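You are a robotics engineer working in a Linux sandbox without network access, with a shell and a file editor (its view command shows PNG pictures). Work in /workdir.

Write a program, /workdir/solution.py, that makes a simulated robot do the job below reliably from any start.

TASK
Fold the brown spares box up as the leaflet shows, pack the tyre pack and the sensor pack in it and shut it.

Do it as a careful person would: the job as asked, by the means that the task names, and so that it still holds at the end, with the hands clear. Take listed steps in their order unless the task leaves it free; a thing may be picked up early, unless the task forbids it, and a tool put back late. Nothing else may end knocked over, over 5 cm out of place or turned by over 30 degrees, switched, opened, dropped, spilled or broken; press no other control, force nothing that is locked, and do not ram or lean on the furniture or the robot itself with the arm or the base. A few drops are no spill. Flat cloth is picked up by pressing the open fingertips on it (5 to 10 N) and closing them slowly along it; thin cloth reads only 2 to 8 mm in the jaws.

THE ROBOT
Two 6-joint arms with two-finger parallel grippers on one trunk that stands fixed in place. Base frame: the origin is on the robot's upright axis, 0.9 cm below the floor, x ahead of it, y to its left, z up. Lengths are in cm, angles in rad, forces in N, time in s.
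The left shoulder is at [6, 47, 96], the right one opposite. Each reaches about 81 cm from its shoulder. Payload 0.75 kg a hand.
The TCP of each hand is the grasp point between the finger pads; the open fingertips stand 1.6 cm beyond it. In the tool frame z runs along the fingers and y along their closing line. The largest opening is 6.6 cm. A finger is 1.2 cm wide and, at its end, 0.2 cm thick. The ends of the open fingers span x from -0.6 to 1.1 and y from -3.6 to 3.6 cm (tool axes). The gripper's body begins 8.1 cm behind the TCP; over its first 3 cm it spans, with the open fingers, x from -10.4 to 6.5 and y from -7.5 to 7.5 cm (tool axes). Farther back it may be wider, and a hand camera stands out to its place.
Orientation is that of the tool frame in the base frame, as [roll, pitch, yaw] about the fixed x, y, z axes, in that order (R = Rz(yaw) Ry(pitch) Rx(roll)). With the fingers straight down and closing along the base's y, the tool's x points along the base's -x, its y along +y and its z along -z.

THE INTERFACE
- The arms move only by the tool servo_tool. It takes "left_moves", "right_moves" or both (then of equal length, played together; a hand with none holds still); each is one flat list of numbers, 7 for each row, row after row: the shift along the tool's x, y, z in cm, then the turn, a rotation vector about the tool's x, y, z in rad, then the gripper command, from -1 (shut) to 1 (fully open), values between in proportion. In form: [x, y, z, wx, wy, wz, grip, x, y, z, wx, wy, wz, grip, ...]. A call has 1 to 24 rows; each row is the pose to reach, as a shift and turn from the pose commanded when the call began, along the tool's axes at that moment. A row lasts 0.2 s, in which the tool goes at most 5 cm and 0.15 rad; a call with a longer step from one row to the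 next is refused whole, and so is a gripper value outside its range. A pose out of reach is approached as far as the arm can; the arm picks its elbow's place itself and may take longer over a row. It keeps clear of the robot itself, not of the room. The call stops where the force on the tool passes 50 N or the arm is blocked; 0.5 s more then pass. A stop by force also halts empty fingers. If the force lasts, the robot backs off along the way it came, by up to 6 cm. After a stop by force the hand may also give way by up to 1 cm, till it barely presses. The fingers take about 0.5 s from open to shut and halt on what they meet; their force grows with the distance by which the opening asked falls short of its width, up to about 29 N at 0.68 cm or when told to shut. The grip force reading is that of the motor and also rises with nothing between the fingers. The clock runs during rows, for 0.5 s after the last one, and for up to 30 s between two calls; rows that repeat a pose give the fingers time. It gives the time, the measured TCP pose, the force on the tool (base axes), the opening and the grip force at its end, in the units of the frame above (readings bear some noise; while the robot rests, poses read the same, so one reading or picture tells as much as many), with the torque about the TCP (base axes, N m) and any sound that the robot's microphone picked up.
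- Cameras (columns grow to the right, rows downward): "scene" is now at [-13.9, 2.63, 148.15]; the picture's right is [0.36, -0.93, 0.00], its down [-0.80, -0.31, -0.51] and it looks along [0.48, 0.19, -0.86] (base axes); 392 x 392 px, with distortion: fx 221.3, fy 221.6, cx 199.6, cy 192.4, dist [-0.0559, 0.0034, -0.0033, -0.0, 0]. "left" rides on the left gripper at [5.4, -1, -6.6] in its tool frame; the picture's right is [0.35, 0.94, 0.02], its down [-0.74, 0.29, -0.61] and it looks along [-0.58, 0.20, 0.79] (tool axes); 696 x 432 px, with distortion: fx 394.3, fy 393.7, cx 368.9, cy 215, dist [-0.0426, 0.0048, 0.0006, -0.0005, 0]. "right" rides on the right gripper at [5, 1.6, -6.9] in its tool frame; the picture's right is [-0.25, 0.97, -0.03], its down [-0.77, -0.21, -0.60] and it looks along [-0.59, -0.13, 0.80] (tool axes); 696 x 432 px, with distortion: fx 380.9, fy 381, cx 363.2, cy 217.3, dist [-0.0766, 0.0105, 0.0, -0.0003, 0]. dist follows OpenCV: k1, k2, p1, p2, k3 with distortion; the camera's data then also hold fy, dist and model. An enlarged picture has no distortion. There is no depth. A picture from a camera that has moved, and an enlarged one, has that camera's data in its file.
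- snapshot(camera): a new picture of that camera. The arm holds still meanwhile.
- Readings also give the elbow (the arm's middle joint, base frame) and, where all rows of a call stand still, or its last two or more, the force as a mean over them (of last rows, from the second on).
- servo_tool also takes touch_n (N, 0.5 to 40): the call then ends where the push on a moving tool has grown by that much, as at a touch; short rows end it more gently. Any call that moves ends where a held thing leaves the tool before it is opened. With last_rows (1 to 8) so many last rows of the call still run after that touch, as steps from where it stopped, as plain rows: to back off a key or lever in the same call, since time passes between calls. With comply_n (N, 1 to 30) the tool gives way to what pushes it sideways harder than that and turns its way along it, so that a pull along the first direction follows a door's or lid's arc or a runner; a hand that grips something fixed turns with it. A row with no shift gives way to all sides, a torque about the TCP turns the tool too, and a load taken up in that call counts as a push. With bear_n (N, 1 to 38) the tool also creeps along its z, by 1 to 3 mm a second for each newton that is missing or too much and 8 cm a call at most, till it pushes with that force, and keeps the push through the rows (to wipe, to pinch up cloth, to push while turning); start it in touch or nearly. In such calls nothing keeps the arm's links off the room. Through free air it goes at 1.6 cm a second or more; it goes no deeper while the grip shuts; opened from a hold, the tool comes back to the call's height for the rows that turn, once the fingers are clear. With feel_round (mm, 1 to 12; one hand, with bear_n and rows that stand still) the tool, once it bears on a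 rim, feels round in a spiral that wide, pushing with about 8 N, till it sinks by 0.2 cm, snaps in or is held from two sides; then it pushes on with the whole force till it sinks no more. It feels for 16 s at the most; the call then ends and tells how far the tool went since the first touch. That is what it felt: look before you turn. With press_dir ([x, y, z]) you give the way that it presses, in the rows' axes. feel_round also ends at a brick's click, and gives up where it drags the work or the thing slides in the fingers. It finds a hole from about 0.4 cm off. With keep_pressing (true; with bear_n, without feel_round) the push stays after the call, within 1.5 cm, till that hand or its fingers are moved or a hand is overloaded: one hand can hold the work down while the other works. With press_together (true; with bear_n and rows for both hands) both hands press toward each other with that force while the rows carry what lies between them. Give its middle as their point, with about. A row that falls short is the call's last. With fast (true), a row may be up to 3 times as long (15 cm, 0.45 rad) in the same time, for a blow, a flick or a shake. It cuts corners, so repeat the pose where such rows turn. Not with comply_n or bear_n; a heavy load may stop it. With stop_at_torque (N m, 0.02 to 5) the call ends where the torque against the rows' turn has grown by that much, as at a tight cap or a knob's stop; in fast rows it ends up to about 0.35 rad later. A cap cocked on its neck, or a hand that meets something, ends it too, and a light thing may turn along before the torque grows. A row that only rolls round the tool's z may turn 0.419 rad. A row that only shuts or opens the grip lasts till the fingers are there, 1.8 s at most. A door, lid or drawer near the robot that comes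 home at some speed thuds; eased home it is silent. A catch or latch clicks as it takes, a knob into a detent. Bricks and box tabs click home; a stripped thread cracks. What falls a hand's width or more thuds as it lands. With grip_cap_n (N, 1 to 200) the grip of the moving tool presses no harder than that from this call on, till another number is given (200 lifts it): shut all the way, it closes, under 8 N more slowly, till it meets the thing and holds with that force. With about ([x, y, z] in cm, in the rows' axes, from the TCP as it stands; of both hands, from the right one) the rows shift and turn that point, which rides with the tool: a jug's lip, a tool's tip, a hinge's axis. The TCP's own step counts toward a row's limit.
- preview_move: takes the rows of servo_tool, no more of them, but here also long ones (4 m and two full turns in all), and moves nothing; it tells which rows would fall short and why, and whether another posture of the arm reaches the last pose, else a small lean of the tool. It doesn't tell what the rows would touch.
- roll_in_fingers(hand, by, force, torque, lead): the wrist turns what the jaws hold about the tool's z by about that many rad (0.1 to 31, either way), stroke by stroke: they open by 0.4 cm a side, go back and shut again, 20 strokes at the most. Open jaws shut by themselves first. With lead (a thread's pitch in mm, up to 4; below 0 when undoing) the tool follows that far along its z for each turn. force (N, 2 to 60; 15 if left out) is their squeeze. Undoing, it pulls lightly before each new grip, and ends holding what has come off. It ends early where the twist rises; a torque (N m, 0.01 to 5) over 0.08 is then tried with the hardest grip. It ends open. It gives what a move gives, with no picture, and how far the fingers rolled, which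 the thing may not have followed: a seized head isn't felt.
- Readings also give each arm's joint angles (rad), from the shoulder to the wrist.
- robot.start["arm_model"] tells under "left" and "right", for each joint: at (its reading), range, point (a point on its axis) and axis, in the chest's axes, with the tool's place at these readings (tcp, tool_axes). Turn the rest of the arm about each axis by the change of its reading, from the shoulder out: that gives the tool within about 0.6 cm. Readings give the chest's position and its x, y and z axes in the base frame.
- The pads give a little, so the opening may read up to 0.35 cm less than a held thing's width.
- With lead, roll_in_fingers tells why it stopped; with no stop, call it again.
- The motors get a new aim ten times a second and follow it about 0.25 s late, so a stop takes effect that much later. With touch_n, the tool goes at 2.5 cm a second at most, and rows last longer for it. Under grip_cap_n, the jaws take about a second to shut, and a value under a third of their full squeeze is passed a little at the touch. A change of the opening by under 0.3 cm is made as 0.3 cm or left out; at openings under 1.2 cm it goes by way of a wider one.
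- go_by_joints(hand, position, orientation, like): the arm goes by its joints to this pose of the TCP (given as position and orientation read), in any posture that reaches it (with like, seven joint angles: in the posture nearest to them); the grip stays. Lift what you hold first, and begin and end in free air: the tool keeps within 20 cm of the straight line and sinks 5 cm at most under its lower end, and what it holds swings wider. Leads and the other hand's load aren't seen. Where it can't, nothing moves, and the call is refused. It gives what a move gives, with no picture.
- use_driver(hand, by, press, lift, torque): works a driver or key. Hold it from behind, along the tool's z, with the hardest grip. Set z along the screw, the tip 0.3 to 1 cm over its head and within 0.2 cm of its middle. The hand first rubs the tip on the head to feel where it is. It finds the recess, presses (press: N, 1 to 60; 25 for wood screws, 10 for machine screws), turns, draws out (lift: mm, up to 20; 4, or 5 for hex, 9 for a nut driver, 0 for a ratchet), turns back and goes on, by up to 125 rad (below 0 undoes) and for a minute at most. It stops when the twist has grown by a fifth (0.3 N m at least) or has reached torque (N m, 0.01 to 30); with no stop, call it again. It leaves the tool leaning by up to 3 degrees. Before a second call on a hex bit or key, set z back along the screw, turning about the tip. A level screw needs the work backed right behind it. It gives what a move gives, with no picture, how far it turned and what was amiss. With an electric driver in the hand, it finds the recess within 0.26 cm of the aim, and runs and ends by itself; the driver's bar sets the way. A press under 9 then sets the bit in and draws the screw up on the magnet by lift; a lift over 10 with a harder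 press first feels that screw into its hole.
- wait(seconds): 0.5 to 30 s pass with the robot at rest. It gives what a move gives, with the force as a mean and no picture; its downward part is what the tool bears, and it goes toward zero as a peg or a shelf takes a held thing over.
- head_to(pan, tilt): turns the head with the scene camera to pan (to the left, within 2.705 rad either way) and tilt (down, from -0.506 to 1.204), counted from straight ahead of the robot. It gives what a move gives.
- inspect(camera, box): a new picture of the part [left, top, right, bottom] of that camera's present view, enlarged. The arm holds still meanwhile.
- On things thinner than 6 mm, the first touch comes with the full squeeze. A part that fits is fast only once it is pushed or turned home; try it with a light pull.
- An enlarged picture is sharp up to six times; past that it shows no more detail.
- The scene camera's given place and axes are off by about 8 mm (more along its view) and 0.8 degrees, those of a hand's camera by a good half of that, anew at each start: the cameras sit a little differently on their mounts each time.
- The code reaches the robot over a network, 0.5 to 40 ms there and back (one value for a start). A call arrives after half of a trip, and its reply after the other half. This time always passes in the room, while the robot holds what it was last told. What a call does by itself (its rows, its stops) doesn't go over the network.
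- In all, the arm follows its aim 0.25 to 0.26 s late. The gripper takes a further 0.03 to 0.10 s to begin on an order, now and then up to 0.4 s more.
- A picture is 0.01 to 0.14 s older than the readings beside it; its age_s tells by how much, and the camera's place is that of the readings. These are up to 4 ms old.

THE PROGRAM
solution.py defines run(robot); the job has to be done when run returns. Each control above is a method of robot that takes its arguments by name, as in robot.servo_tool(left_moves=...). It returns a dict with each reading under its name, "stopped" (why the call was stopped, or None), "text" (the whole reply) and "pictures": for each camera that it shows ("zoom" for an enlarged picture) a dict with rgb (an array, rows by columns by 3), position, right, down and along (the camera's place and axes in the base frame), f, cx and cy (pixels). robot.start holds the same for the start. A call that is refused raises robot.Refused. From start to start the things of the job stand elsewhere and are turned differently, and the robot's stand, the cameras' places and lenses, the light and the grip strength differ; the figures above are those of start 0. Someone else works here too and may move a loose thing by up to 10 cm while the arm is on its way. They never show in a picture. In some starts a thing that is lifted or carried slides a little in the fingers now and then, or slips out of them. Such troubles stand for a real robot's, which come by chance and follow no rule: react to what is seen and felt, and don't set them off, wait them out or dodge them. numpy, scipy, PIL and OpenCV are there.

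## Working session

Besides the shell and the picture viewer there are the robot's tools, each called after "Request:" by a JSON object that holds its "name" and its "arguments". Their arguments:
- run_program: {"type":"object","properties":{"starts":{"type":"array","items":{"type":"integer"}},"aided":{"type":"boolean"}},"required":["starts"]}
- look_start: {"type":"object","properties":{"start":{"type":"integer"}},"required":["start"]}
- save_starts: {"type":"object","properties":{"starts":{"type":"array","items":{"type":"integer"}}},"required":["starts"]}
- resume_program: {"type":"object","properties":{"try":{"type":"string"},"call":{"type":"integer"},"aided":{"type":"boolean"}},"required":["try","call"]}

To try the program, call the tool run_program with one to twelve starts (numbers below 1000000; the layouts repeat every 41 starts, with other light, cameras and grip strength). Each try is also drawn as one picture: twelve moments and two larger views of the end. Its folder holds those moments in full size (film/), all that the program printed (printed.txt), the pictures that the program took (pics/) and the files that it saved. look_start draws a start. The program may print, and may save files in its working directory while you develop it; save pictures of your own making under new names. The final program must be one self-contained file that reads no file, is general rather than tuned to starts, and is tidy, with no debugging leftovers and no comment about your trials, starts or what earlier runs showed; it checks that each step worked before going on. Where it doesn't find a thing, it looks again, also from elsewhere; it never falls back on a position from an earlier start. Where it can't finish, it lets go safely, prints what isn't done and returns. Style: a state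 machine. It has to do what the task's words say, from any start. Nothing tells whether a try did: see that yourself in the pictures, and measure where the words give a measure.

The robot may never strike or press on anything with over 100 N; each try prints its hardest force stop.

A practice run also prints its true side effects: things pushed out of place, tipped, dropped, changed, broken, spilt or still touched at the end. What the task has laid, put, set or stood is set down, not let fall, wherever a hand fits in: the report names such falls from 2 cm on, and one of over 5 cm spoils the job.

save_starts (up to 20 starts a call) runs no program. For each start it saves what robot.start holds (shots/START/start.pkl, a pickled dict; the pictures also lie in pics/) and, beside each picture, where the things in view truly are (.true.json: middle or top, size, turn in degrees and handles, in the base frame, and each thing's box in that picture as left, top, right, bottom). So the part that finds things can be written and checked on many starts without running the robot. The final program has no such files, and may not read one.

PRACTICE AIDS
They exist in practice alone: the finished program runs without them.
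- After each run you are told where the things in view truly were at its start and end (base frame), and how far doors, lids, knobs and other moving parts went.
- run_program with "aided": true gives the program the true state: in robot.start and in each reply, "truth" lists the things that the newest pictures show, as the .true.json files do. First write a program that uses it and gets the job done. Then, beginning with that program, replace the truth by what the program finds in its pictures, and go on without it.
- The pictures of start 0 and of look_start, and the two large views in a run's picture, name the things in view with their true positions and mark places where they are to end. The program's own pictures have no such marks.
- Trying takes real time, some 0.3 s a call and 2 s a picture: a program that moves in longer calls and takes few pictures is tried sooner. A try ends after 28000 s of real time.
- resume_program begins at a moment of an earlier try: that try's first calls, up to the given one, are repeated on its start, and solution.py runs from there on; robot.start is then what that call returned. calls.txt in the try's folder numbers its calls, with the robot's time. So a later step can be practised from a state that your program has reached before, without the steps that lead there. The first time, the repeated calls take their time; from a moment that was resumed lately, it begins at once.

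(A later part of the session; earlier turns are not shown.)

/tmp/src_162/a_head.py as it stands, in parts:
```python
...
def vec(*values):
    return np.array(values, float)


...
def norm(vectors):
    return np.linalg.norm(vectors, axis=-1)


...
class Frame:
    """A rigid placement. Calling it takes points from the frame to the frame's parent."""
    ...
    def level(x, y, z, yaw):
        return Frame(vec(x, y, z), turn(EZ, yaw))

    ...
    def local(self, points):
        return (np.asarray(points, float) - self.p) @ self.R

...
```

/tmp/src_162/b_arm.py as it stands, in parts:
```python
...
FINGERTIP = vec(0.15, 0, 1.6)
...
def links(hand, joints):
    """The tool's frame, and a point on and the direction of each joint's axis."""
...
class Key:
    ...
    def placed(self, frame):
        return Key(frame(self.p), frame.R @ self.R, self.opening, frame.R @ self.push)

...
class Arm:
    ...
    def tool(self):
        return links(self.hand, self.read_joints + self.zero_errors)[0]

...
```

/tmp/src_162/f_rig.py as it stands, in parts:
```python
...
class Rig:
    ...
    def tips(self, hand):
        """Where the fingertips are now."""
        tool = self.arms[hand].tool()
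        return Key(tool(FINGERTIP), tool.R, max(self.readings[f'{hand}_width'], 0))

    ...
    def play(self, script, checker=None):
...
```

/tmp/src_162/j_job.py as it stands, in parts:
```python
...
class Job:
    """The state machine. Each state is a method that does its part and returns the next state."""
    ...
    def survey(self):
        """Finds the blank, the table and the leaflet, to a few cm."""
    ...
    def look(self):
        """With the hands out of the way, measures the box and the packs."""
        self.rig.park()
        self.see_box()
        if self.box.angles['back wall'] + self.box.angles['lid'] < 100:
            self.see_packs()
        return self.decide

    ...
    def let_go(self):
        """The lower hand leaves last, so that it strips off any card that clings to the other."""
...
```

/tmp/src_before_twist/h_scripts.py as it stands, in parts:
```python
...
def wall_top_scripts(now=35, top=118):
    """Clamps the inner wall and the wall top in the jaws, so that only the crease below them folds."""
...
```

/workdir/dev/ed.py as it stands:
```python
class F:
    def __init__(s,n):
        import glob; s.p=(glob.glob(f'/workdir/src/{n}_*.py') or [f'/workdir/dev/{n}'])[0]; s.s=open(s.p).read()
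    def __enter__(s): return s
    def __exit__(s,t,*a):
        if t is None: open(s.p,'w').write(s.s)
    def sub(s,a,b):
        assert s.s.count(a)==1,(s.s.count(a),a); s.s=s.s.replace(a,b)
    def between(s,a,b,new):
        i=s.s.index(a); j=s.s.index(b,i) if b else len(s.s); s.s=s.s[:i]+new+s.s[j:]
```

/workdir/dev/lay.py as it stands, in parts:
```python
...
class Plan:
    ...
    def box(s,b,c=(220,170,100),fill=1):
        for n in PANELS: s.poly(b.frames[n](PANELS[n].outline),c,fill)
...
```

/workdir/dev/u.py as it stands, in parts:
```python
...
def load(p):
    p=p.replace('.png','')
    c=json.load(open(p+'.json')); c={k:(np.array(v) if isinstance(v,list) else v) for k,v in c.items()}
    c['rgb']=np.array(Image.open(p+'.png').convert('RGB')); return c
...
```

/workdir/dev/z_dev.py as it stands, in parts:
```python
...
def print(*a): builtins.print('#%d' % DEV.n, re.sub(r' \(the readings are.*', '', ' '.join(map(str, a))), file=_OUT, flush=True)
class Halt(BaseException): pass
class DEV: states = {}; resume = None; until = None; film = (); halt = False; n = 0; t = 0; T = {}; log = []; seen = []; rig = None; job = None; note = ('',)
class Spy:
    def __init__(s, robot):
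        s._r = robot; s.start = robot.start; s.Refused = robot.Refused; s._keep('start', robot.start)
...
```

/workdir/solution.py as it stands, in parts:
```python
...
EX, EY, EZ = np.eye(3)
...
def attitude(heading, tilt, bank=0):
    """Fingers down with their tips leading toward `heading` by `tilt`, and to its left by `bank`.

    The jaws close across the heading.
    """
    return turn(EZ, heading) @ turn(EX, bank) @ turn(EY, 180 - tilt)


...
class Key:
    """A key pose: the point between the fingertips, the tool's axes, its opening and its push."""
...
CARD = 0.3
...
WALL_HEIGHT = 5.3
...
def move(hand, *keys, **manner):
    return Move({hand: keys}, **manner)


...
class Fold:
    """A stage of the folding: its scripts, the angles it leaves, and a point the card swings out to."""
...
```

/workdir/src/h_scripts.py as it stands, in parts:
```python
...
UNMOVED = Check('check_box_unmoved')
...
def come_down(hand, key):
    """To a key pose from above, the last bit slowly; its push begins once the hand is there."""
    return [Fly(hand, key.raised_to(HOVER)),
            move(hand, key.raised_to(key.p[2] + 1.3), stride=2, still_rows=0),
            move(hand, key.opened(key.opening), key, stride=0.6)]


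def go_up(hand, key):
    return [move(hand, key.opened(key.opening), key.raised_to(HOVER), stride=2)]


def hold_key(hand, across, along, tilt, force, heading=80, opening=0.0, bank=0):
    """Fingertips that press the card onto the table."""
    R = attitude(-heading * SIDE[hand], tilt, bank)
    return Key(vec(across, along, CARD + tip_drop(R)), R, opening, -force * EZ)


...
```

View /tmp/a.png

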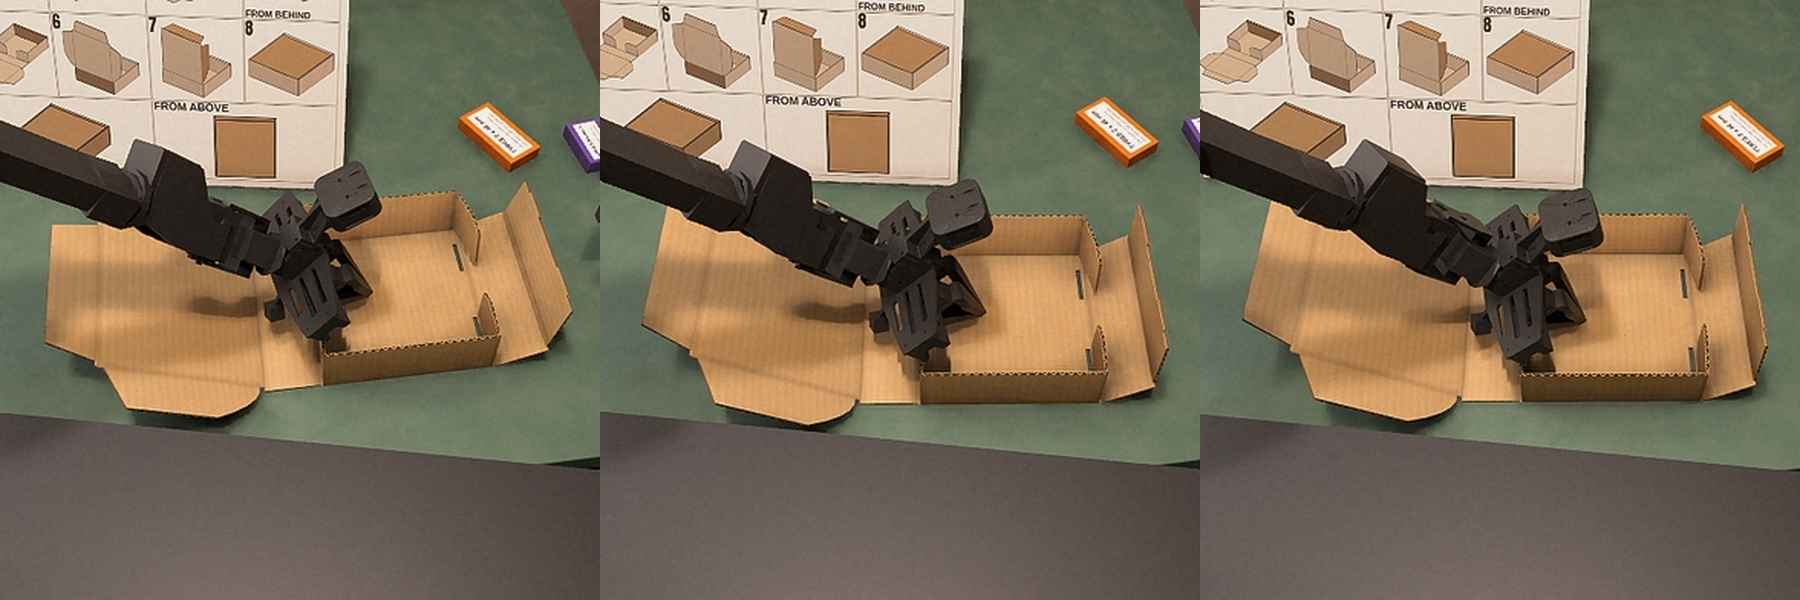

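```bash
cd /workdir && python3 - <<'E'
import sys; sys.path.insert(0,'/workdir/dev')
from why import *
import pickle,glob
for f in sorted(glob.glob('/tmp/data/1[456]*.pkl')):
    L=pickle.load(open(f,'rb')); o=[]
    for e in L:
        if e['note'] and e['note'][0]=='check_box_unmoved' and e['note'][1]=='roll' and norm(vec(*e['readings']['left_force']))>12:
            r=e['readings']; b=Frame.level(*e['box'][0],e['box'][1])
            j=np.delete(r['left_joint angles'],2)+e['cal']['left'][0]; tool=links('left',j)[0]
            o.append('t%.0f z%.1f'%(np.degrees(np.arccos(-tool.R[2,2])),b.local(tool(FINGERTIP))[2]))
    print(*o,end=' | ')
E
python3 - <<'E'
import sys; sys.path.insert(0,'/workdir/dev')
from ed import F
with F('h') as f:
    f.sub("""    for tilt in (40, 44):
        hold = hold_key('left', 0, 2.3, tilt, 22)""","""    for heading in (80, 90):
        hold = hold_key('left', 0, 2.3, 40, 22, heading)""")
E
cat > dev/x9.py <<'E'

def main(robot):
    job = Job(robot); DEV.state = ''; job.tries['survey'] = 1
    job.survey(); job.look(); rig = job.rig
    for heading, across, along, tilt in DEV.cases:
        hold = hold_key('left', across, along, tilt, 22, heading); b = job.box.place
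        try:
            rig.play(placed(come_down('left', hold), b), job); r = rig.readings
            print(heading, across, along, tilt, 'tip', b.local(rig.tips('left').p).round(2), 'F', (vec(*r['left_force']) @ b.R).round(), 'M', (vec(*r['left_moment']) @ b.R).round(1))
            rig.play(placed(go_up('left', hold), b), job)
        except Trouble as t: print(t); job.let_go()
    job.look()
E
dev/rs 162_start84 454 "DEV.cases=[(h,u,v,t) for h in (90,80) for u,v,t in ((0,2.3,40),(0,2.8,40),(0,3.3,40),(0,1.8,40),(0,1.3,40),(.6,2.3,40),(-.6,2.3,40),(0,2.3,42),(0,2.3,38))]" x9.py
```

```text
 |  |  |  | t40 z0.7 t40 z0.7 | t40 z0.7 | t40 z0.8 t40 z0.8 t40 z0.7 t40 z0.8 t40 z0.8 t40 z0.7 | t40 z0.8 | t40 z0.7 | t40 z0.8 | t40 z0.7 | t40 z0.4 t40 z0.6 | t40 z0.8 |  | t40 z0.8 |  | t44 z1.2 |  | t40 z0.8 |  |  |  |  | t40 z0.6 | t40 z0.6 | t40 z0.7 | t40 z0.8 | t40 z0.8 t40 z0.9 | t40 z0.6 | t40 z0.7 | t40 z0.5 | t40 z0.7 | t40 z0.7 | t40 z0.7 | t40 z0.6 | t40 z0.8 | t40 z0.7 | t40 z1.0 t40 z0.9 | t40 z0.7 t40 z0.7 | t40 z0.9 t40 z0.8 | t40 z0.7 | t40 z0.7 | t40 z0.8 |  | t40 z0.7 | t40 z0.7 | t40 z0.9 | t40 z0.7 | t40 z0.6 | t40 z0.7 | t40 z0.7 | t40 z0.8 t40 z0.9 |  | t40 z0.9 t40 z0.9 | t40 z0.6 | t40 z0.7 | t40 z0.8 | t40 z0.9 | t40 z0.6 t40 z0.7 | t40 z0.6 t40 z0.7 | t40 z0.7 | t40 z0.7 | t45 z1.6 t45 z1.5 t40 z0.6 | /workdir/runs/162_start84
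```

Request:
{"name": "resume_program", "arguments": {"try": "162_start84", "call": 454, "aided": true}}

```text
start 84: the program ran to its end; ended at 962 s after 80 calls; force stops 0; side effects: none; picture: runs/169_start84/film.png
truly, at the start (base frame, cm): brown spares box middle [30.7, 18.8, 75.0], turned 6.0 degrees; tyre pack middle [48.1, -8.4, 75.7], turned 109.0 degrees; brown spares box inside top [30.7, 18.9, 75.2], turned 6.0 degrees; sensor pack middle [36.5, -4.9, 75.8], turned 66.0 degrees; brown spares box back wall middle [29.6, 30.0, 75.0], turned to -0.0 degrees (shut 90.0, open 0.0); brown spares box right back ear middle [40.8, 31.1, 75.0], turned to 0.0 degrees (shut 90.0, open 0.0); brown spares box right side middle [42.0, 19.9, 75.0], turned to -0.0 degrees (shut 90.0, open 0.0); brown spares box lid middle [28.4, 40.8, 75.0], turned to 0.0 degrees (shut 90.0, open 0.0); brown spares box right lid wing middle [38.6, 42.2, 75.0], turned to 0.0 degrees (shut 90.0, open 0.0); spares box leaflet middle [60.7, 25.9, 88.1], turned -86.0 degrees; brown spares box inner wall middle [32.5, 1.6, 75.0], turned to -0.0 degrees (shut 90.0, open 0.0); brown spares box left side middle [19.5, 17.6, 75.0], turned to -0.0 degrees (shut 90.0, open 0.0); brown spares box wall top middle [32.2, 4.5, 75.0], turned to -0.0 degrees (shut 90.0, open 0.0); brown spares box front wall middle [31.9, 7.5, 75.0], turned to -0.0 degrees (shut 90.0, open 0.0); brown spares box right front ear middle [43.1, 8.7, 75.0], turned to -0.0 degrees (shut 90.0, open 0.0); brown spares box left front ear middle [20.7, 6.4, 75.0], turned to -0.0 degrees (shut 90.0, open 0.0)
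truly, at the end (base frame, cm): brown spares box middle [37.0, -2.0, 75.0], turned 14.0 degrees; tyre pack middle [62.6, -13.5, 75.7], turned 42.0 degrees; brown spares box inside top [37.0, -1.8, 75.2], turned 14.0 degrees; sensor pack middle [62.4, -24.5, 75.8], turned 22.0 degrees; brown spares box lid flap middle [29.9, 27.6, 83.4], turned to 1.2 degrees (shut 90.0, open 0.0); brown spares box right lid wing middle [41.9, 21.1, 79.4], turned to 15.8 degrees (shut 90.0, open 0.0); brown spares box lid middle [32.0, 18.6, 78.7], turned to 26.8 degrees (shut 90.0, open 0.0); brown spares box inner wall middle [40.3, -15.7, 80.4], turned to 1.4 degrees (shut 90.0, open 0.0); brown spares box left lid wing middle [22.1, 16.3, 79.3], turned to 12.6 degrees (shut 90.0, open 0.0); spares box leaflet middle [60.7, 25.9, 88.1], turned -86.0 degrees; brown spares box wall top middle [40.2, -15.2, 77.5], turned to 55.5 degrees (shut 90.0, open 0.0); brown spares box left front ear middle [33.3, -11.6, 77.8], turned to 87.3 degrees (shut 90.0, open 0.0); brown spares box front wall middle [39.6, -12.8, 76.1], turned to 23.8 degrees (shut 90.0, open 0.0)
truly, parts that move: brown spares box back wall turns from 90 (shut) to 0 (open) degrees: -0 at the start, -0.3 to 5.4 on the way, -0 at the end; brown spares box right back ear turns from 90 (shut) to 0 (open) degrees: 0 at the start, -10.1 to 154.1 on the way, 92.1 at the end; brown spares box right side turns from 90 (shut) to 0 (open) degrees: -0 at the start, -0 to 139.5 on the way, 78.1 at the end; brown spares box lid turns from 90 (shut) to 0 (open) degrees: 0 at the start, 0 to 68.8 on the way, 26.8 at the end; brown spares box right lid wing turns from 90 (shut) to 0 (open) degrees: 0 at the start, 0 to 38.3 on the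 way, 15.8 at the end; brown spares box inner wall turns from 90 (shut) to 0 (open) degrees: -0 at the start, -0 to 4.2 on the way, 1.4 at the end; brown spares box left side turns from 90 (shut) to 0 (open) degrees: -0 at the start, -0 to 146.7 on the way, 87.6 at the end; brown spares box wall top turns from 90 (shut) to 0 (open) degrees: -0 at the start, -0 to 98 on the way, 55.5 at the end
```

```bash
cd /workdir && for d in $(ls -d runs/* | tail -1); do cat $d/out.txt | sed 's/array//g'; done
```

```text
#461 90 0 2.3 40 tip [-0.11  2.25  0.69] F [ 1. -1. 25.] M [-0.1  0.1  0. ]
#465 90 0 2.8 40 tip [0.09 2.84 0.57] F [ 1. -2. 24.] M [-0.1  0.3 -0.2]
#469 90 0 3.3 40 tip [0.05 3.45 0.65] F [ 1.  1. 24.] M [-0.2  0.3 -0.2]
#473 90 0 1.8 40 tip [-0.04  1.78  0.61] F [ 3. -4. 22.] M [-0.1  0.2 -0.1]
#477 90 0 1.3 40 tip [-0.04  1.39  0.57] F [ 2. -1. 25.] M [-0.   0.2 -0.1]
#481 90 0.6 2.3 40 tip [0.96 2.31 0.69] F [ 2. -4. 22.] M [ 0.  -0.   0.1]
#485 90 -0.6 2.3 40 tip [-0.56  2.24  0.9 ] F [ 0.  1. 26.] M [ 1.4  1.  -0.1]
#489 90 0 2.3 42 tip [0.1  2.38 0.59] F [ 1. -2. 25.] M [-0.1  0.1 -0. ]
#493 90 0 2.3 38 tip [-0.14  2.28  0.64] F [ 4. -3. 23.] M [-0.   0.2 -0.2]
#497 80 0 2.3 40 tip [-0.14  2.28  0.62] F [-0.  4. 23.] M [-0.1  0.2 -0.1]
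#501 80 0 2.8 40 tip [0.18 2.94 0.64] F [-1.  2. 20.] M [-0.2  0.2  0.1]
#505 80 0 3.3 40 tip [0.18 3.35 0.62] F [-0.  2. 21.] M [-0.2  0.4 -0.2]
#509 80 0 1.8 40 tip [-0.15  1.83  0.57] F [-0.  2. 22.] M [-0.1  0.2 -0.1]
#513 80 0 1.3 40 tip [0.05 1.38 0.55] F [ 1.  2. 22.] M [-0.   0.2 -0.1]
#517 80 0.6 2.3 40 tip [0.79 2.38 0.65] F [ 1.  2. 20.] M [-0.1  0.1  0. ]
#521 80 -0.6 2.3 40 tip [-0.69  2.24  0.64] F [-0.  2. 18.] M [-0.2  0.1 -0. ]
#525 80 0 2.3 42 tip [0.03 2.42 0.6 ] F [-2.  3. 20.] M [-0.3  0.1 -0.1]
#529 80 0 2.3 38 tip [-0.12  2.32  0.55] F [ 3.  0. 21.] M [ 0.   0.2 -0.1]
#534 sim 961 real 106 cpu 17
```

```bash
cd /workdir && dev/rs 162_start84 454 "DEV.cases=[(h,u,v,t) for h in (90,80) for u,v,t in ((1,2.3,40),(1.4,2.3,40),(1.8,2.3,40),(1.2,1.7,40),(1.2,2.9,40),(-.3,1.7,40),(-.3,2.9,40),(-1,2.3,40),(.4,2.3,44))]" x9.py
```

```text
/workdir/runs/162_start84
```

Request:
{"name": "resume_program", "arguments": {"try": "162_start84", "call": 454, "aided": true}}

```text
start 84: the program ran to its end; ended at 962 s after 80 calls; force stops 0; side effects: none; picture: runs/170_start84/film.png
truly, at the start (base frame, cm): brown spares box middle [30.7, 18.8, 75.0], turned 6.0 degrees; tyre pack middle [48.1, -8.4, 75.7], turned 109.0 degrees; brown spares box inside top [30.7, 18.9, 75.2], turned 6.0 degrees; sensor pack middle [36.5, -4.9, 75.8], turned 66.0 degrees; brown spares box back wall middle [29.6, 30.0, 75.0], turned to -0.0 degrees (shut 90.0, open 0.0); brown spares box right back ear middle [40.8, 31.1, 75.0], turned to 0.0 degrees (shut 90.0, open 0.0); brown spares box right side middle [42.0, 19.9, 75.0], turned to -0.0 degrees (shut 90.0, open 0.0); brown spares box lid middle [28.4, 40.8, 75.0], turned to 0.0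 degrees (shut 90.0, open 0.0); brown spares box right lid wing middle [38.6, 42.2, 75.0], turned to 0.0 degrees (shut 90.0, open 0.0); spares box leaflet middle [60.7, 25.9, 88.1], turned -86.0 degrees; brown spares box inner wall middle [32.5, 1.6, 75.0], turned to -0.0 degrees (shut 90.0, open 0.0); brown spares box left side middle [19.5, 17.6, 75.0], turned to -0.0 degrees (shut 90.0, open 0.0); brown spares box wall top middle [32.2, 4.5, 75.0], turned to -0.0 degrees (shut 90.0, open 0.0); brown spares box front wall middle [31.9, 7.5, 75.0], turned to -0.0 degrees (shut 90.0, open 0.0); brown spares box right front ear middle [43.1, 8.7, 75.0], turned to -0.0 degrees (shut 90.0, open 0.0); brown spares box left front ear middle [20.7, 6.4, 75.0], turned to -0.0 degrees (shut 90.0, open 0.0)
truly, at the end (base frame, cm): brown spares box middle [38.3, -2.0, 75.0], turned 12.0 degrees; tyre pack middle [62.6, -13.5, 75.7], turned 42.0 degrees; brown spares box inside top [38.2, -1.9, 75.2], turned 12.0 degrees; sensor pack middle [62.4, -24.5, 75.8], turned 22.0 degrees; brown spares box lid flap middle [32.2, 27.8, 83.5], turned to 1.2 degrees (shut 90.0, open 0.0); brown spares box right lid wing middle [44.0, 20.8, 79.4], turned to 15.8 degrees (shut 90.0, open 0.0); brown spares box lid middle [34.0, 18.8, 78.7], turned to 27.0 degrees (shut 90.0, open 0.0); brown spares box left lid wing middle [24.0, 16.8, 79.3], turned to 12.6 degrees (shut 90.0, open 0.0); brown spares box inner wall middle [41.1, -15.8, 80.4], turned to 1.4 degrees (shut 90.0, open 0.0); spares box leaflet middle [60.7, 25.9, 88.1], turned -86.0 degrees; brown spares box wall top middle [41.0, -15.4, 77.5], turned to 55.5 degrees (shut 90.0, open 0.0); brown spares box left front ear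 middle [34.2, -11.5, 77.8], turned to 87.3 degrees (shut 90.0, open 0.0); brown spares box front wall middle [40.5, -12.9, 76.1], turned to 23.7 degrees (shut 90.0, open 0.0)
truly, parts that move: brown spares box back wall turns from 90 (shut) to 0 (open) degrees: -0 at the start, -0 to -0 on the way, -0 at the end; brown spares box right back ear turns from 90 (shut) to 0 (open) degrees: 0 at the start, 0 to 92.3 on the way, 90.6 at the end; brown spares box right side turns from 90 (shut) to 0 (open) degrees: -0 at the start, -0 to 92 on the way, 83.4 at the end; brown spares box lid turns from 90 (shut) to 0 (open) degrees: 0 at the start, 0 to 27 on the way, 27 at the end; brown spares box right lid wing turns from 90 (shut) to 0 (open) degrees: 0 at the start, 0 to 15.8 on the way, 15.8 at the end; brown spares box inner wall turns from 90 (shut) to 0 (open) degrees: -0 at the start, -0 to 1.4 on the way, 1.4 at the end; brown spares box left side turns from 90 (shut) to 0 (open) degrees: -0 at the start, -0 to 92 on the way, 87.9 at the end; brown spares box wall top turns from 90 (shut) to 0 (open) degrees: -0 at the start, -0 to 55.7 on the way, 55.5 at the end
```

```bash
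cd /workdir && for d in $(ls -d runs/* | tail -1); do cat $d/out.txt | sed 's/array//g'; done
```

```text
#461 90 1 2.3 40 tip [0.88 2.26 0.63] F [-1.  3. 25.] M [-0.2  0.2  0.1]
#465 90 1.4 2.3 40 tip [1.56 2.2  0.97] F [-2.  1. 29.] M [ 1.4 -0.5  0.1]
#469 90 1.8 2.3 40 tip [1.95 2.48 0.65] F [ 1.  0. 23.] M [-0.2  0.1 -0. ]
#473 90 1.2 1.7 40 tip [1.21 1.76 0.65] F [ 1. -2. 24.] M [-0.1  0.   0. ]
#477 90 1.2 2.9 40 tip [1.43 3.07 0.62] F [-0.  2. 24.] M [-0.2  0.2 -0.1]
#481 90 -0.3 1.7 40 tip [-0.34  1.64  0.61] F [ 1. -1. 20.] M [-0.2  0.1  0. ]
#485 90 -0.3 2.9 40 tip [0.22 2.76 1.3 ] F [ 0.  2. 28.] M [ 1.5  1.2 -0. ]
#489 90 -1 2.3 40 tip [-1.12  2.28  0.58] F [ 3. -3. 22.] M [-0.1  0.3 -0.2]
#493 90 0.4 2.3 44 tip [0.47 2.44 0.63] F [ 1. -3. 24.] M [-0.2  0.4 -0.2]
#497 80 1 2.3 40 tip [0.87 2.27 0.62] F [ 2. -1. 21.] M [-0.1  0.3 -0.2]
#501 80 1.4 2.3 40 tip [1.54 2.45 0.59] F [-1.  4. 21.] M [-0.2  0.3 -0.1]
#505 80 1.8 2.3 40 tip [1.96 2.19 0.93] F [ 1.  2. 22.] M [ 1.3 -0.2 -0.2]
#509 80 1.2 1.7 40 tip [1.22 1.65 0.64] F [ 2. -2. 20.] M [-0.1  0.1  0. ]
#513 80 1.2 2.9 40 tip [1.39 3.02 0.65] F [-2.  3. 23.] M [-0.2  0.2 -0.2]
#517 80 -0.3 1.7 40 tip [-0.34  1.76  0.56] F [ 1.  0. 18.] M [-0.1  0.2  0.1]
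#521 80 -0.3 2.9 40 tip [-0.12  3.04  0.59] F [-0.  2. 22.] M [-0.1  0.1  0. ]
#525 80 -1 2.3 40 tip [-1.1   2.23  0.62] F [-1.  1. 19.] M [-0.2  0.2 -0.1]
#529 80 0.4 2.3 44 tip [0.51 2.39 0.67] F [-2.  0. 25.] M [-0.2  0.1 -0.1]
#534 sim 961 real 104 cpu 17
```

```bash
cd /workdir && sed -i "s/hold_key('left', 0, 2.3, 40, 22, heading)/hold_key('left', 0.5, 2.2, 40, 22, heading)/" src/h_scripts.py; cat dev/wt.py; for r in 156 157 161 162; do python3 dev/wt.py $r; done 2>&1 | cut -c1-200; sed -n 390,492p src/h_scripts.py; grep -A8 "> roll" runs/162_start219/out.txt | cut -c1-150 | head -14
```

```text
import pickle,glob,sys
for f in sorted(glob.glob('/tmp/data/%s*.pkl'%sys.argv[1])):
    L=pickle.load(open(f,'rb')); last=None; o=[]
    for e in L:
        n='brown spares box wall top'
        if n in e['seen']:
            a=e['T'][n]['now']
            if a>70 and (last is None or abs(a-last)>1): o.append('%s:%s=%.0f'%(e['note'][1] if len(e['note'])>1 else '',e['note'][0][:5],a)); last=a
    print(f[-16:-4],' | '.join(o))
156_start165 lock:see_b=77 | lock:see_b=90 | flap:see_b=88
156_start166 roll:see_b=80 | flap:see_b=82
156_start167 roll:see_b=80 | flap:see_b=81
156_start168 roll:see_b=77 | lock:see_b=90 | back wall lift:check=89 | shut:check=87
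156_start177 roll:see_b=81
156_start179 roll:see_b=76 | lock:see_b=90 | near wing:see_b=88 | back wall:see_b=87
156_start181 roll:see_b=81 | flap:see_b=83
156_start183 roll:see_b=79 | lock:see_b=90 | far wing:see_b=89 | back wall:see_b=87
156_start184 roll:see_b=79 | lock:see_b=90 | near back ear:see_b=89 | flap:check=88
156_start185 roll:see_b=80 | flap:see_b=82
157_start170 roll:see_b=76 | lock:see_b=90 | lid:see_b=88
157_start171 roll:see_b=76 | lock:see_b=89 | lid:see_b=88 | far wing:see_b=86 | back wall:see_b=85
157_start173 roll:see_b=80 | lock:see_b=90 | near back ear:see_b=89 | flap:check=73 | back wall:check=75
157_start175 roll:see_b=81 | lock:see_b=90 | near back ear:see_b=89 | back wall:see_b=87
157_start178 roll:see_b=81 | lock:see_b=91 | near wing:see_b=89 | lid:see_b=87 | flap:see_b=86
157_start188 roll:see_b=81 | lock:see_b=90 | back wall:see_b=89
157_start189 roll:see_b=80 | lock:see_b=90 | flap:see_b=88
157_start190 roll:see_b=79 | lock:see_b=90 | near wing:see_b=89
157_start191 roll:see_b=79 | lock:see_b=90 | near back ear:see_b=88 | shut:check=87
157_start218 roll:see_b=80 | lock:see_b=90 | back wall:see_b=89
161_start110 roll:see_b=80 | lock:see_b=90 | near wing:see_b=89
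161_start111 roll:see_b=80 | lock:see_b=90
161_start137 roll:see_b=80 | lock:see_b=91 | near back ear:see_b=90 | near wing:see_b=89 | lid:see_b=88
161_start174 roll:see_b=81 | lock:see_b=90 | near back ear:see_b=89 | near wing:see_b=87 | lid:see_b=86
/161_start59 roll:see_b=80 | lock:see_b=90 | flap:see_b=88
/161_start69 roll:see_b=81 | lock:see_b=90 | near wing:see_b=89
/161_start70 lock:check=81 | far wing:check=90 | near wing:check=89 | near wing:see_b=87
/161_start84 
162_start111 roll:see_b=76 | lock:see_b=90 | near back ear:see_b=89 | lid:check=87 | shut:check=86
162_start125 lock:check=80 | far wing:check=90 | near wing:see_b=88
162_start151 roll:see_b=77 | lock:see_b=90 | near back ear:see_b=88 | flap:see_b=86
162_start152 roll:see_b=80 | lock:see_b=90 | flap:see_b=89
162_start193 roll:see_b=81 | lock:see_b=90 | near wing:see_b=89 | flap:see_b=87
162_start219 roll:see_b=76 | lock:see_b=90 | near wing lift:see_b=88 | near wing lift:see_b=87 | far wing lift:see_b=86 | near wing:see_b=84 | back wall lift:see_b=77
/162_start61 roll:see_b=76 | lock:see_b=89 | near back ear:see_b=88 | near wing lift:see_b=87 | back wall:see_b=85
/162_start62 roll:see_b=80 | lock:see_b=90
/162_start70 roll:see_b=80 | lock:see_b=91 | near wing:see_b=89 | near back ear:see_b=88 | flap:see_b=86
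/162_start84 lock:check=80 | far wing:check=90 | near wing:see_b=89 | near wing:see_b=88 | back wall:see_b=86
def astride_front(height, opening, tilt=0):
    return Key(vec(0, -8.3, height), attitude(0, tilt), opening)


def locking(height):
    """Pinches the rolled wall and lets go while pushing down, which seats the tabs in their slots.

    The push at letting go is too light to throw the fingertips onto the base.
    """
    steps = [Check('note_wall_worn')]
    for grip, height in ((FULL_GRIP, height), (14, max(height, 1.8)), (FULL_GRIP, height)):
        pinch, loose = astride_front(height, 0), astride_front(height + 0.2, 1.8)
        hard, light = pinch.pushing(0, 0, -20), pinch.pushing(0, 0, -12.5 * (height - 0.4))
        step = partial(move, 'right', grip=grip, unless_clicked=True)
        steps += [step(pinch, still_rows=5),
                  step(*[hard] * 4, light, light, replace(light, opening=1.3), still_rows=3), step(loose)]
    return [*steps, move('right', loose, astride_front(2.8, 3), astride_front(7, 3),
                         front_finger((0, -15, HOVER), opening=3), stride=2)]


def lock_scripts(angles, repeats=1):
    """Presses the rolled wall's top flat and its tabs home; every other try pinches it at a tab."""
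    if repeats % 2 == 0:
        for heading in (90, -90, 50):
            on_top = Key(vec(0, -8.05, WALL_HEIGHT + CARD), attitude(heading, 0), 0, -24 * EZ)
            fly, *down = come_down('right', on_top)
            yield [fly, UNMOVED, *down, move('right', on_top, still_rows=3), *go_up('right', on_top)]
    else:
        for slot in SLOTS:
            yield placed([Fly('right', astride_front(HOVER, 5)), UNMOVED,
                          move('right', astride_front(HOVER, 5), astride_front(1.5, 5)),
                          move('right', *(astride_front(0.6, opening) for opening in range(5, -1, -1)),
                               stride=0.4, still_rows=3, dwell=5),
                          move('right', *[astride_front(0.6, 2.2)] * 2, astride_front(1.3, 2.2)),
                          *locking(1.3)], Frame(slot[0] * EX, BASE.R))


def take_front(height, tilt=0):
    return [Fly('right', astride_front(HOVER, 3.5, tilt)), UNMOVED,
            move('right', astride_front(HOVER, 3.5, tilt), astride_front(height, 3.5, tilt)),
            move('right', astride_front(height, 0, tilt), still_rows=3), Check('check_wall_held')]


def leave_front(key):
    return [move('right', key, *[key.opened(3)] * 3, key.opened(3).raised_to(HOVER), stride=2)]


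def held_by_front(moves):
    hold = astride_front(2, 0)
    return [*take_front(2), move('right', hold.pushing(0, 3, -10)), *moves, *leave_front(hold)]


def from_behind(point, tilt, opening=0.0):
    return Key(vec(*point), attitude(-90, tilt), opening)


def back_wall_scripts(angles, dwell=25):
    """Reaches under the lid, slides down it and stands the back wall upright, to crease it."""
    way_in = [from_behind((0, 36, 20), 45), from_behind((0, 33, 11), 70), from_behind((0, 24, 8.3), 85)]
    yield held_by_front([
        Fly('left', way_in[0]), move('left', *way_in, stride=2, swing=7),
        move('left', from_behind((0, 18, 8), 85), from_behind((0, 12.5, 4.4), 68),
             from_behind((0, 8.7, 4.4), 65), dwell=dwell),
        move('left', from_behind((0, 12.5, 4.6), 68), *way_in[::-1], stride=2, swing=7)])


def shut_scripts(angles):
    """One hand brings the lid over; the other, astride the flap's crease, tucks the flap in."""
    def pushing_lid(wall, lid, reach, tilt):
        return from_behind(on_lid(wall, lid, reach, -0.35), tilt)

    def on_top(lid):
        return on_lid(90, lid, 12.8, -0.15)

    def tucking(lid, flap, push=(0, 0, 0), above=0.0):
        on_flap = (on_lid(90, lid, LID_LENGTH) + 2.7 * backward(90 + lid + flap)
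                   + 0.15 * backward(lid + flap))
        return spanning(on_flap + above * EZ, on_top(lid) + above * EZ, push)

    def from_front(along, height, tilt, opening, heading=90):
        return Key(vec(0, along, height), attitude(heading, tilt), opening)

    back_stop = from_behind((0, 9, 4.3), 65, 6)
    home = spanning((0, -10.2, 5.7), on_top(89.5), (0, 0, -3))
    yield [
        Fly('right', from_front(-14, HOVER, 45, 0)), Fly('left', from_behind((0, 30, 18), 45)), UNMOVED,
        move('right', from_front(-11, 4.3, 65, 6), from_front(-9, 4.3, 65, 6), stride=2.5, swing=7),
        move('left', from_behind((0, 26, 10), 70), from_behind((0, 17, 8.3), 76), stride=2, swing=7),
        move('left', pushing_lid(50, 25, 4.5, 76), pushing_lid(70, 35, 4, 74), pushing_lid(90, 48, 4, 68),
             pushing_lid(90, 56, 4, 64), pushing_lid(90, 62, 6, 62), stride=1),
        move('right', from_front(-13, 5, 60, 5.6), from_front(-14, 16, 25, 5.6, 60),
             tucking(60, 55, above=3.5), stride=2.5, swing=7),
        move('right', tucking(60, 55), tucking(65, 55), tucking(69, 55, (0, 0, -1))),
        move('left', from_behind((0, 4, 11), 65), from_behind((0, 12, 10), 65, 5),
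             from_behind((0, 11, 4.3), 65, 6), back_stop),
        Move({'right': [tucking(69, 70, (0, 1, -1)), tucking(69, 85, (0, 1, -1)),
                        tucking(69, 104, (0, 2.5, -1))], 'left': [back_stop.pushing(0, -2, 0)]}),
        *(move('right', tucking(lid, 103, (0, 2.5, -1))) for lid in (73, 76, 78.5)),
        move('right', spanning((0, -9.3, 6.6), on_top(79.5), (0, 0, -2)),
             spanning((0, -10, 6.3), on_top(85), (0, 0, -3)), home, dwell=5),
        move('left', from_behind((0, 13, 5), 65, 6), from_behind((0, 16, HOVER), 55, 6)),
        *go_up('right', home)]

#475 WT=59(54) > roll
#515 nS=87 fS=86 nB=88 FW=48 WT=108(52) IW=0(63) > roll
#555 fF=82(90) FW=89 WT=80(76) IW=98(103) > lock
#559   MSG ['heard: click, click']
#565 WT=81(90) IW=98(90) > shift 38 -6 0
#575 fS=91 at 37.5 -6.1 2 > near wing lift
#592 nW=31 at 37.6 -5.7 1 > far wing lift
#609 fW=31 FL=19(1) at 37.5 -5.4 2 > near back ear
#627 nB=97 WT=81(85) IW=97 > far wing
#643 nB=96(80) fW=92 BW=-4 LID=7 at 38.2 -4.7 5 > shift 38 -8 0
```

```bash
cd /workdir && sed -n 110,262p src/i_plan.py
```

```text
def table_used(box, script):
    """Points in the box frame where the card or the hands come low enough to meet a pack."""
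    hands = [key.p + np.r_[HAND_HULL, np.outer((0.5, -0.5), key.opening * EY)] @ key.R.T
             for hand in SIDE for key in keys_of(script, hand)]
    points = np.concatenate([box.rims()[0], *hands])
    return points[points[:, 2] < PACK_HEIGHT + 1]


class Needs:
    """What a fold of this box needs: room for one of the scripts and for the card, and a free area."""

    def __init__(self, fold, scripts, box):
        box = box.at(BASE)
        self.scripts = scripts
        self.card = np.r_[[fold.swing], box.rims()[0], box.folded(fold.leaves).rims()[0]][::8]
        self.area = hull_of(table_used(box, scripts[0]))

    def gaps(self, places, points):
        """How far points on the table lie outside the area, with the box at each of the places."""
        origins, turns = stacked(places)
        return -depth_inside(self.area, (points - origins[:, None]) @ turns)


def area_for(plan):
    """The outline on the table round these pairs of a fold's needs and the box's place."""
    return hull_of(np.concatenate([place(np.pad(needs.area, ((0, 0), (0, 1)))) for needs, place in plan]))


class Planner:
    """Chooses places for the box where the arms reach and the leaflet and the platform are clear."""

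    def __init__(self, room):
        self.room = room
        self.places = [Frame.level(x, y, room.height, yaw) for x, y, yaw in itertools.product(
            np.arange(30, 48, 1.25), np.arange(-30, 13, 2), np.arange(-24, 25, 6))]
        spots = level_grid((29, 70), (-56, 8), room.height, 3).reshape(-1, 3)
        self.pack_spots = spots[(depth_inside(room.table, spots) > 4.5) & (room.off_leaflet(spots) > 8)
                                & (reach_to('right', spots) < FULL_REACH)]
        self.usual_needs, box = {}, Box(BASE)
        for name, fold in FOLDS.items():
            self.usual_needs[name] = Needs(fold, list(fold.scripts(box.angles)), box)
            box = box.folded(fold.leaves)
        self.usual_costs = {needs: self.cost(needs, self.places) for needs in self.usual_needs.values()}

    def cost(self, needs, places, slack=0.0):
        room, card = self.room, at_each(places, needs.card)
        fits = np.min([room.off_leaflet(card).min(1) - 1, 2 * (card[..., 0].min(1) - PLATFORM_EDGE) - 1,
                       depth_inside(room.table, at_each(places, RESTING_CORNERS)).min(1) + OVERHANG], 0)
        return (script_costs(needs.scripts, room, places, slack).min(0) + unease(fits, slack)
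                + self.crowding(needs, places) + 0.15 * short_of(abs(stacked(places)[0][:, 1]), MIDDLE_STRIP))

    def crowding(self, needs, places):
        """What it costs that a fold leaves little of the table for the packs."""
        front = at_each(places, [needs.card[:, 1].min() * EY])[:, 0]
        return (20 * np.exp(-np.interp(needs.gaps(places, self.pack_spots), (4, 7), (0, 0.4)).sum(1))
                + 0.1 * short_of(PACK_ROOM, depth_inside(self.room.table, front)))

    def plan(self, first, later_folds, box, setbacks, packs, clearings):
        """Pairs the needs of the next fold and of the later ones with places for the box, with few shifts.

        The more often packs had to be cleared away, the more the box keeps off them instead.
        The more often a shift has missed, the more room the next one leaves for a miss.
        """
        all_needs = [first, *map(self.usual_needs.get, later_folds)]
        places, totals = self.places + [box.place], [np.zeros(1)]
        first_cost = self.cost(first, places, slack_after(setbacks))
        for needs in reversed(all_needs):
            cost = (first_cost if needs is first else
                    np.r_[self.usual_costs[needs], self.cost(needs, [box.place])])
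            overlap = sum(np.clip(0.5 - needs.gaps(places, pack.corners()).min(1), 0, 3) for pack in packs)
            totals.insert(0, cost + 2 * max(clearings - 2, 0) * overlap
                          + np.minimum(totals[0], totals[0].min() + SHIFT_COST))
        total = totals[0]
        total[:-1] += (SHIFT_COST + setbacks * (setbacks / 2 + first_cost[:-1] - first_cost[:-1].min())
                       + 0.03 * vec(*map(box.place.distance, self.places)))
        if box.is_flat():
            off_best = vec(*map(self.places[total[:-1].argmin()].distance, places))
            total += 0.5 * short_of(off_best, CALIBRATED_RANGE - 4)
            total[:-1] += [0.1 * min(TOWING_MISS, *(towing_miss(box.place, place, tow) for tow in TOWS)) ** 2
                           for place in self.places]
        chosen = [next(index for index in np.argsort(total) if self.can_slide(box, places[index]))]
        for total in totals[1:-1]:
            chosen.append(chosen[-1] if total[chosen[-1]] < total.min() + SHIFT_COST else total.argmin())
        return [(needs, places[index]) for needs, index in zip(all_needs, chosen)]

    def can_slide(self, box, goal):
        shape = box.place.local(box.rims()[0][::4])
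        gaps = [self.room.off_leaflet(place(shape)).min() for place in way_between(box.place, goal, 8)]
        return min(gaps) >= min(gaps[0], np.clip(gaps[-1], 0.5, 2)) - 0.1


@dataclass
class Clearing:
    """Chooses spots for a pack: off the areas that the work needs now and later, and in easy reach."""
    room: Room
    box: Box
    pack: Pack
    others: list
    area: np.ndarray
    later_area: np.ndarray

    def hindrance(self, points, size=0.0):
        """What it costs that a pack reaches to these points, and `size` beyond them."""
        now, later = (-depth_inside(area, points) - size for area in (self.area, self.later_area))
        return 2.5 * short_of(2, now) + 0.6 * short_of(5, now) + 0.8 * short_of(4.5, later)

    def way_costs(self, spots):
        """What going straight to each spot costs, and how near to the box each way passes."""
        room, start = self.room, self.pack.place.p
        ways = start + np.multiply.outer(np.linspace(0.1, 1, 10), spots - start)
        off_box = -depth_inside(hull_of(self.box.rims()[0]), ways)
        cost = (0.1 * norm(spots - start) + 0.5 * short_of(4, off_box.min(0))
                + 5 * short_of(min(8, room.off_leaflet(start)), room.off_leaflet(ways).min(0)))
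        for other in self.others:
            cost += (2 * short_of(10, norm(spots - other.place.p))
                     + 0.7 * short_of(8, norm(ways - other.place.p).min(0)))
        return cost, off_box

    def seats_to_carry_to(self):
        """A few good seats, each of which leaves a good spot for the other pack, too."""
        room, spots = self.room, level_grid((28.5, 68), (-56, 8), self.room.height, 1.5).reshape(-1, 3)
        seats = [Frame.level(*spot, bearing(spot - shoulder('right')) + aside)
                 for aside in SEAT_TURNS for spot in spots]
        corners = at_each(seats, replace(self.pack, place=BASE).corners()).reshape(-1, len(spots), 8, 3)
        reach, off_edge = reach_to('right', spots), depth_inside(room.table, spots)
        off_card = -depth_inside(hull_of(self.box.rims()[0]), corners).max(-1)
        cost = (self.hindrance(corners).max(-1) + 10 * short_of(0.7, off_card)
                + 0.3 * short_of(reach, 48) + short_of(reach, 63) + 4 * short_of(reach, FULL_REACH)
                + 5 * short_of(5, off_edge) + IMPOSSIBLE * (off_edge < 3.5)
                + short_of(8, room.off_leaflet(spots)) + 0.03 * abs(SEAT_TURNS[:, None]))
        for other in self.others:
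            cost += ((cost.min(0) + 2 * short_of(10, norm(spots - spots[:, None]))).min(1)
                     + 3 * short_of(2.5, -depth_inside(hull_of(other.corners()), corners).max(-1)))
        cost += self.way_costs(spots)[0] + IMPOSSIBLE * (norm(spots - self.pack.place.p) < 1.5)
        return [seats[index] for index in np.argsort(cost, axis=None)[:21:3]]

    def spots_to_push_to(self):
        """The best spot in each direction that is any good; from there the pack can be carried on."""
        start = self.pack.place.p
        directions = np.array([turn(EZ, angle) @ EX for angle in range(0, 360, 12)])[:, None]
        spots, behind = start + directions * np.arange(5, 35, 1.5)[:, None], -6 * directions
        cost, off_box = self.way_costs(spots)
        stretch = np.min([np.maximum(reach_to(hand, start + behind) - 3, reach_to(hand, spots + behind))
                          for hand in SIDE], 0)
        cost += (np.minimum(self.hindrance(spots, self.pack.size[0] / 2), 4)
                 + 2 * short_of(reach_to('right', spots), EASY_REACH)
                 + 3 * short_of(7, off_box[-1]) + 8 * short_of(7, depth_inside(self.room.table, spots))
                 + 3 * short_of(stretch, 70) + IMPOSSIBLE * (off_box.min(0) < np.minimum(off_box[0], 0)))
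        for other in self.others:
            cost += 5 * short_of(3, -depth_inside(hull_of(other.corners()), start + behind))
        return [spots[way, cost[way].argmin()] for way in np.argsort(cost.min(1))
                if cost[way].min() < cost.min() + 40]
```

```bash
cd /workdir && grep -n "hold_key('left', 0.5" src/h_scripts.py && python3 - <<'E'
import sys; sys.path.insert(0,'/workdir/dev')
from ed import F
with F('h') as f:
    f.sub('''def lock_scripts(angles, repeats=1):
    """Presses the rolled wall's top flat and its tabs home; every other try pinches it at a tab."""
    if repeats % 2 == 0:
        for heading in (90, -90, 50):
            on_top = Key(vec(0, -8.05, WALL_HEIGHT + CARD), attitude(heading, 0), 0, -24 * EZ)
            fly, *down = come_down('right', on_top)
            yield [fly, UNMOVED, *down, move('right', on_top, still_rows=3), *go_up('right', on_top)]
    else:
''','''def wall_top_scripts(angles):
    """Presses the rolled wall's top flat and its tabs home."""
    for heading in (90, -90, 50):
        on_top = Key(vec(0, -8.05, WALL_HEIGHT + CARD), attitude(heading, 0), 0, -24 * EZ)
        fly, *down = come_down('right', on_top)
        yield [fly, UNMOVED, *down, move('right', on_top, still_rows=3), *go_up('right', on_top)]


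def lock_scripts(angles, repeats=1):
    """Presses the rolled wall down; every other try pinches it at a tab."""
    if repeats % 2 == 0:
        yield from wall_top_scripts(angles)
    else:
''')
with F('i') as f:
    f.sub("""    folds['shut'] = """, """    folds['wall top'] = Fold(wall_top_scripts, {})
    folds['shut'] = """)
with F('j') as f:
    f.sub("""                'shut': angles""", """                'wall top': self.tries[name] > 0,
                'shut': angles""")
E
dev/mk; python3 dev/lint.py; awk 'length>110' solution.py; sed -n 1,40p dev/sim.py
```

```text
386:        hold = hold_key('left', 0.5, 2.2, 40, 22, heading)
unused arg roll_scripts angles
unused arg wall_top_scripts angles
unused arg back_wall_scripts angles
unused arg shut_scripts angles
2589 lines; >110: [] 110
['# How far each soft joint gives: per N m of weight, per N m of push, and to its own friction.', "# Outer corners of the gripper's body and the wrist, in tool axes from the fingertips.", '# Glare bleaches the card, so what is very bright counts as warm, too.', "# Summed over an area, this gives the drop in warmth across the area's outline.", '# -- what is known', '# -- states', '# -- parts of the states', '# -- checks within scripts']
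# plans a whole job offline, with noisy shifts, folds and pushes
import sys; sys.path.insert(0,'/workdir/dev')
from lay import *
import L
def fake(room):
    r=Rig.__new__(Rig); r.room=room; r.arms={h:Arm(h) for h in SIDE}
    for h,a in r.arms.items(): a.read_joints=a.joints_for(parked(h))
    return r
def go(r,h,key,more,o,nm):
    a=r.arms[h]; a.choose_wrist([key,*more]); g=a.joints_for(key)
    try: r.route(h,g)
    except Trouble: o.append('NOWAY:%s:%s'%(h[0],nm) if nm!='cal' else '-'); return False
    a.read_joints=g; return True
def flights(room,s,o,nm):
    r=fake(room)
    for st in [*s,*(Fly(h,parked(h)) for h in SIDE)]:
        if isinstance(st,Fly): go(r,st.hand,st.key,keys_of(s,st.hand) if st.key.p[2]!=98 else (),o,nm)
        for h,p in st.paths.items(): r.arms[h].read_joints=r.arms[h].joints_for(p[-1])
    m=script_margin(s,room,[BASE])[0]
    if m<0: o.append('NEG:%s:%.1f'%(nm,m))
M={'left':Frame(vec(5.4,-1,-6.6),Rotation.from_matrix(np.array([[.35,.94,.02],[-.74,.29,-.61],[-.58,.2,.79]]).T).as_matrix()),'right':Frame(vec(5,1.6,-6.9),Rotation.from_matrix(np.array([[-.25,.97,-.03],[-.77,-.21,-.6],[-.59,-.13,.8]]).T).as_matrix())}
def tour(room,box,o):
    r=fake(room); o.append('CAL')
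    for h in SIDE:
        for k in [*viewpoints(h,M[h],box.place,room),parked(h)]: go(r,h,k,(),o,'cal' if k.p[2]!=98 else 'calpark')
def sim(i,jit=0,seed=0,stop=None):
    room,box,P=layout(i); rs=np.random.RandomState(i+100*seed)
    D=Frame.level(*box.place.p,0); D=D@Frame.level(*(jit+.15)*vec(rs.uniform(-2,2),rs.uniform(-4,4),0,rs.uniform(-4,4)))@D.inverse()
    tb=D(np.c_[room.table,0*room.table[:,0]])[:,:2]; tb[:,0]=np.where(room.table[:,0]<25.5,room.table[:,0],np.maximum(tb[:,0],24))
    room=Room(room.height,hull_of(tb),D@room.leaflet); box=box.at(D@box.place); P={n:replace(p,place=D@p.place@Frame.level(0,0,0,rs.uniform(0,180)*(jit>0))) for n,p in P.items()}
    if seed%2: a,b=P; P={a:replace(P[a],place=P[b].place),b:replace(P[b],place=P[a].place)}
    real=L.Rig; L.Rig=lambda r:None; j=Job(None); L.Rig=real
    j.packs=dict(P); moved=rs.rand()<.5 or not seed; j.box=box; j.planner=Planner(room); j.calibrated_at=box.place; j.look=lambda:None
    played=[]; j.rig=types.SimpleNamespace(room=room,clicks=0,play=lambda s,c=None:(played.append(s),setattr(j.rig,'clicks',2),flights(room,s,o,j.fold_name if nm=='fold' else nm))); pl=Plan(room,'%d/%d'%(i,seed)); pl.box(box,(235,215,180)); pl.packs(P,0); o=[]; t0=time.time()
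    def touched():
        for n,p in j.packs_outside().items():
            d=depth_inside(j.work_area,p.corners()).max()
            if d>0: o.append('TOUCH%s%.0f'%(n[0],d))
    for k in range(120):
        st=j.decide(); nm=st and st.__name__
```

```bash
cd /workdir && sed -n 40,80p dev/sim.py | cut -c1-260; nproc
```

```text
        st=j.decide(); nm=st and st.__name__
        if not st: break
        if stop and stop(j,nm): return j
        if not moved and nm in ('clear','pack'):
            moved=True; p=j.packs[j.pack_name]
            for _ in range(20):
                q=replace(p,place=Frame(p.place.p+turn(EZ,rs.uniform(0,360))@EX*rs.uniform(4,10),p.place.R))
                if depth_inside(room.table,q.corners()).min()>0 and depth_inside(hull_of(j.box.rims()[0]),q.corners()).max()<0 and min(reach_to(h,q.place.p) for h in SIDE)<70 and all(norm(o.place.p-q.place.p)>8 for o in j.packs.values() if o is not p): j.packs
            continue
        try:
            j.count_try(nm)
            if 'CAL' not in o: tour(room,j.box,o)
            if nm=='calibrate': j.calibrated_at=j.box.place; tour(room,j.box,o)
            elif nm=='shift':
                touched(); j.shift(); s=played[-1]; h=next(x.hand for x in s if isinstance(x,Fly))
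                if j.box.is_flat() or len(s)>8: A,B=s[4].paths[h][0],s[-2].paths[h][0]; err=(1.2,1.2,4,.25); tag=h[0]+('t' if A.push[2]>-6 else 'b')
                else: A,*_,B=s[-2].paths[h]; err,tag=((.3,.3,1,.05),'') if j.is_rolled() else ((.5,.5,1.5,.25),'')
                end=Frame(B.p,B.R)@Frame(A.p,A.R).inverse()@j.box.place
                end=j.box.place.nudged(j.box.place.change_to(end)*(1-err[3]*rs.rand()**3)+rs.normal(0,1,6)*(err[0],err[1],0,0,0,err[2]))
                j.box=j.box.at(Frame.level(*end.p[:2],room.height,end.yaw)); o.append('[%.0f %.0f %.0f]'%(*j.goal.p[:2],j.goal.yaw)+tag); pl.poly(hull_of(j.box.rims()[0]),(150,100,40))
                if room.off_leaflet(j.box.rims()[0]).min()<-.3: o.append('LEAF%.1f'%room.off_leaflet(j.box.rims()[0]).min())
                if depth_inside(room.table,j.box.place(BLANK_MIDDLE))<4: o.append('EDGE')
            elif nm=='fold':
                if j.fold_name in('far side','front'): pl.poly(j.work_area,(0,160,160))
                touched(); n=j.fold_name
                if o[-1][0]=='[' or o[-1]=='CAL': o.append(''.join(w[0] for w in n.split()))
                j.look=lambda:setattr(j,'box',j.box.folded({k:v+rs.uniform(-3,3)*(15<v<80 or 'ear' in k) for k,v in FOLDS[n].leaves.items()}).at(j.box.place.nudged(rs.normal(0,1,6)*(.2,.2,0,0,0,1))))
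                j.fold(); j.look=lambda:None
            elif nm=='pack' and j.pack() is j.look: o.append('P')
            else:
                if nm=='pack': j.count_try('clear')
                j.clear(); s=played[-1]; h=s[0].hand; p=j.packs[j.pack_name]
                if len(s)>6:
                    A,B=s[3].paths[h][0],s[-2].paths[h][0]; e=Frame(B.p,B.R)@Frame(A.p,A.R).inverse()@p.place; q=e.p+rs.normal(0,.25,3); yaw=e.yaw; h='c'+h[0]*(h=='left')
                else: a,b=s[3].paths[h][0].p,s[0].key.p; d=(a-b)*(1,1,0); q=a+3.5*d/norm(d)+rs.normal(0,.8,3); yaw=bearing(d)+90*rs.randint(2); h=h[0]
                pl.poly([p.place.p,q],(0,0,0),closed=False)
                j.packs[j.pack_name]=replace(p,place=Frame.level(*q[:2],room.height,yaw)); o.append(h.upper()+j.pack_name[0]+('(%.0f,%.0f)'%tuple(q[:2]) if V else '')); pl.packs({j.pack_name:j.packs[j.pack_name]})
                if depth_inside(room.table,q)<2: o.append('BRINK')
        except Trouble as t:
            o.append('TROUBLE %s'%nm); j.look=lambda:None; j.tries['recover']+=1
            if j.tries['recover']>8: o.append('GIVEUP'); break
2
```

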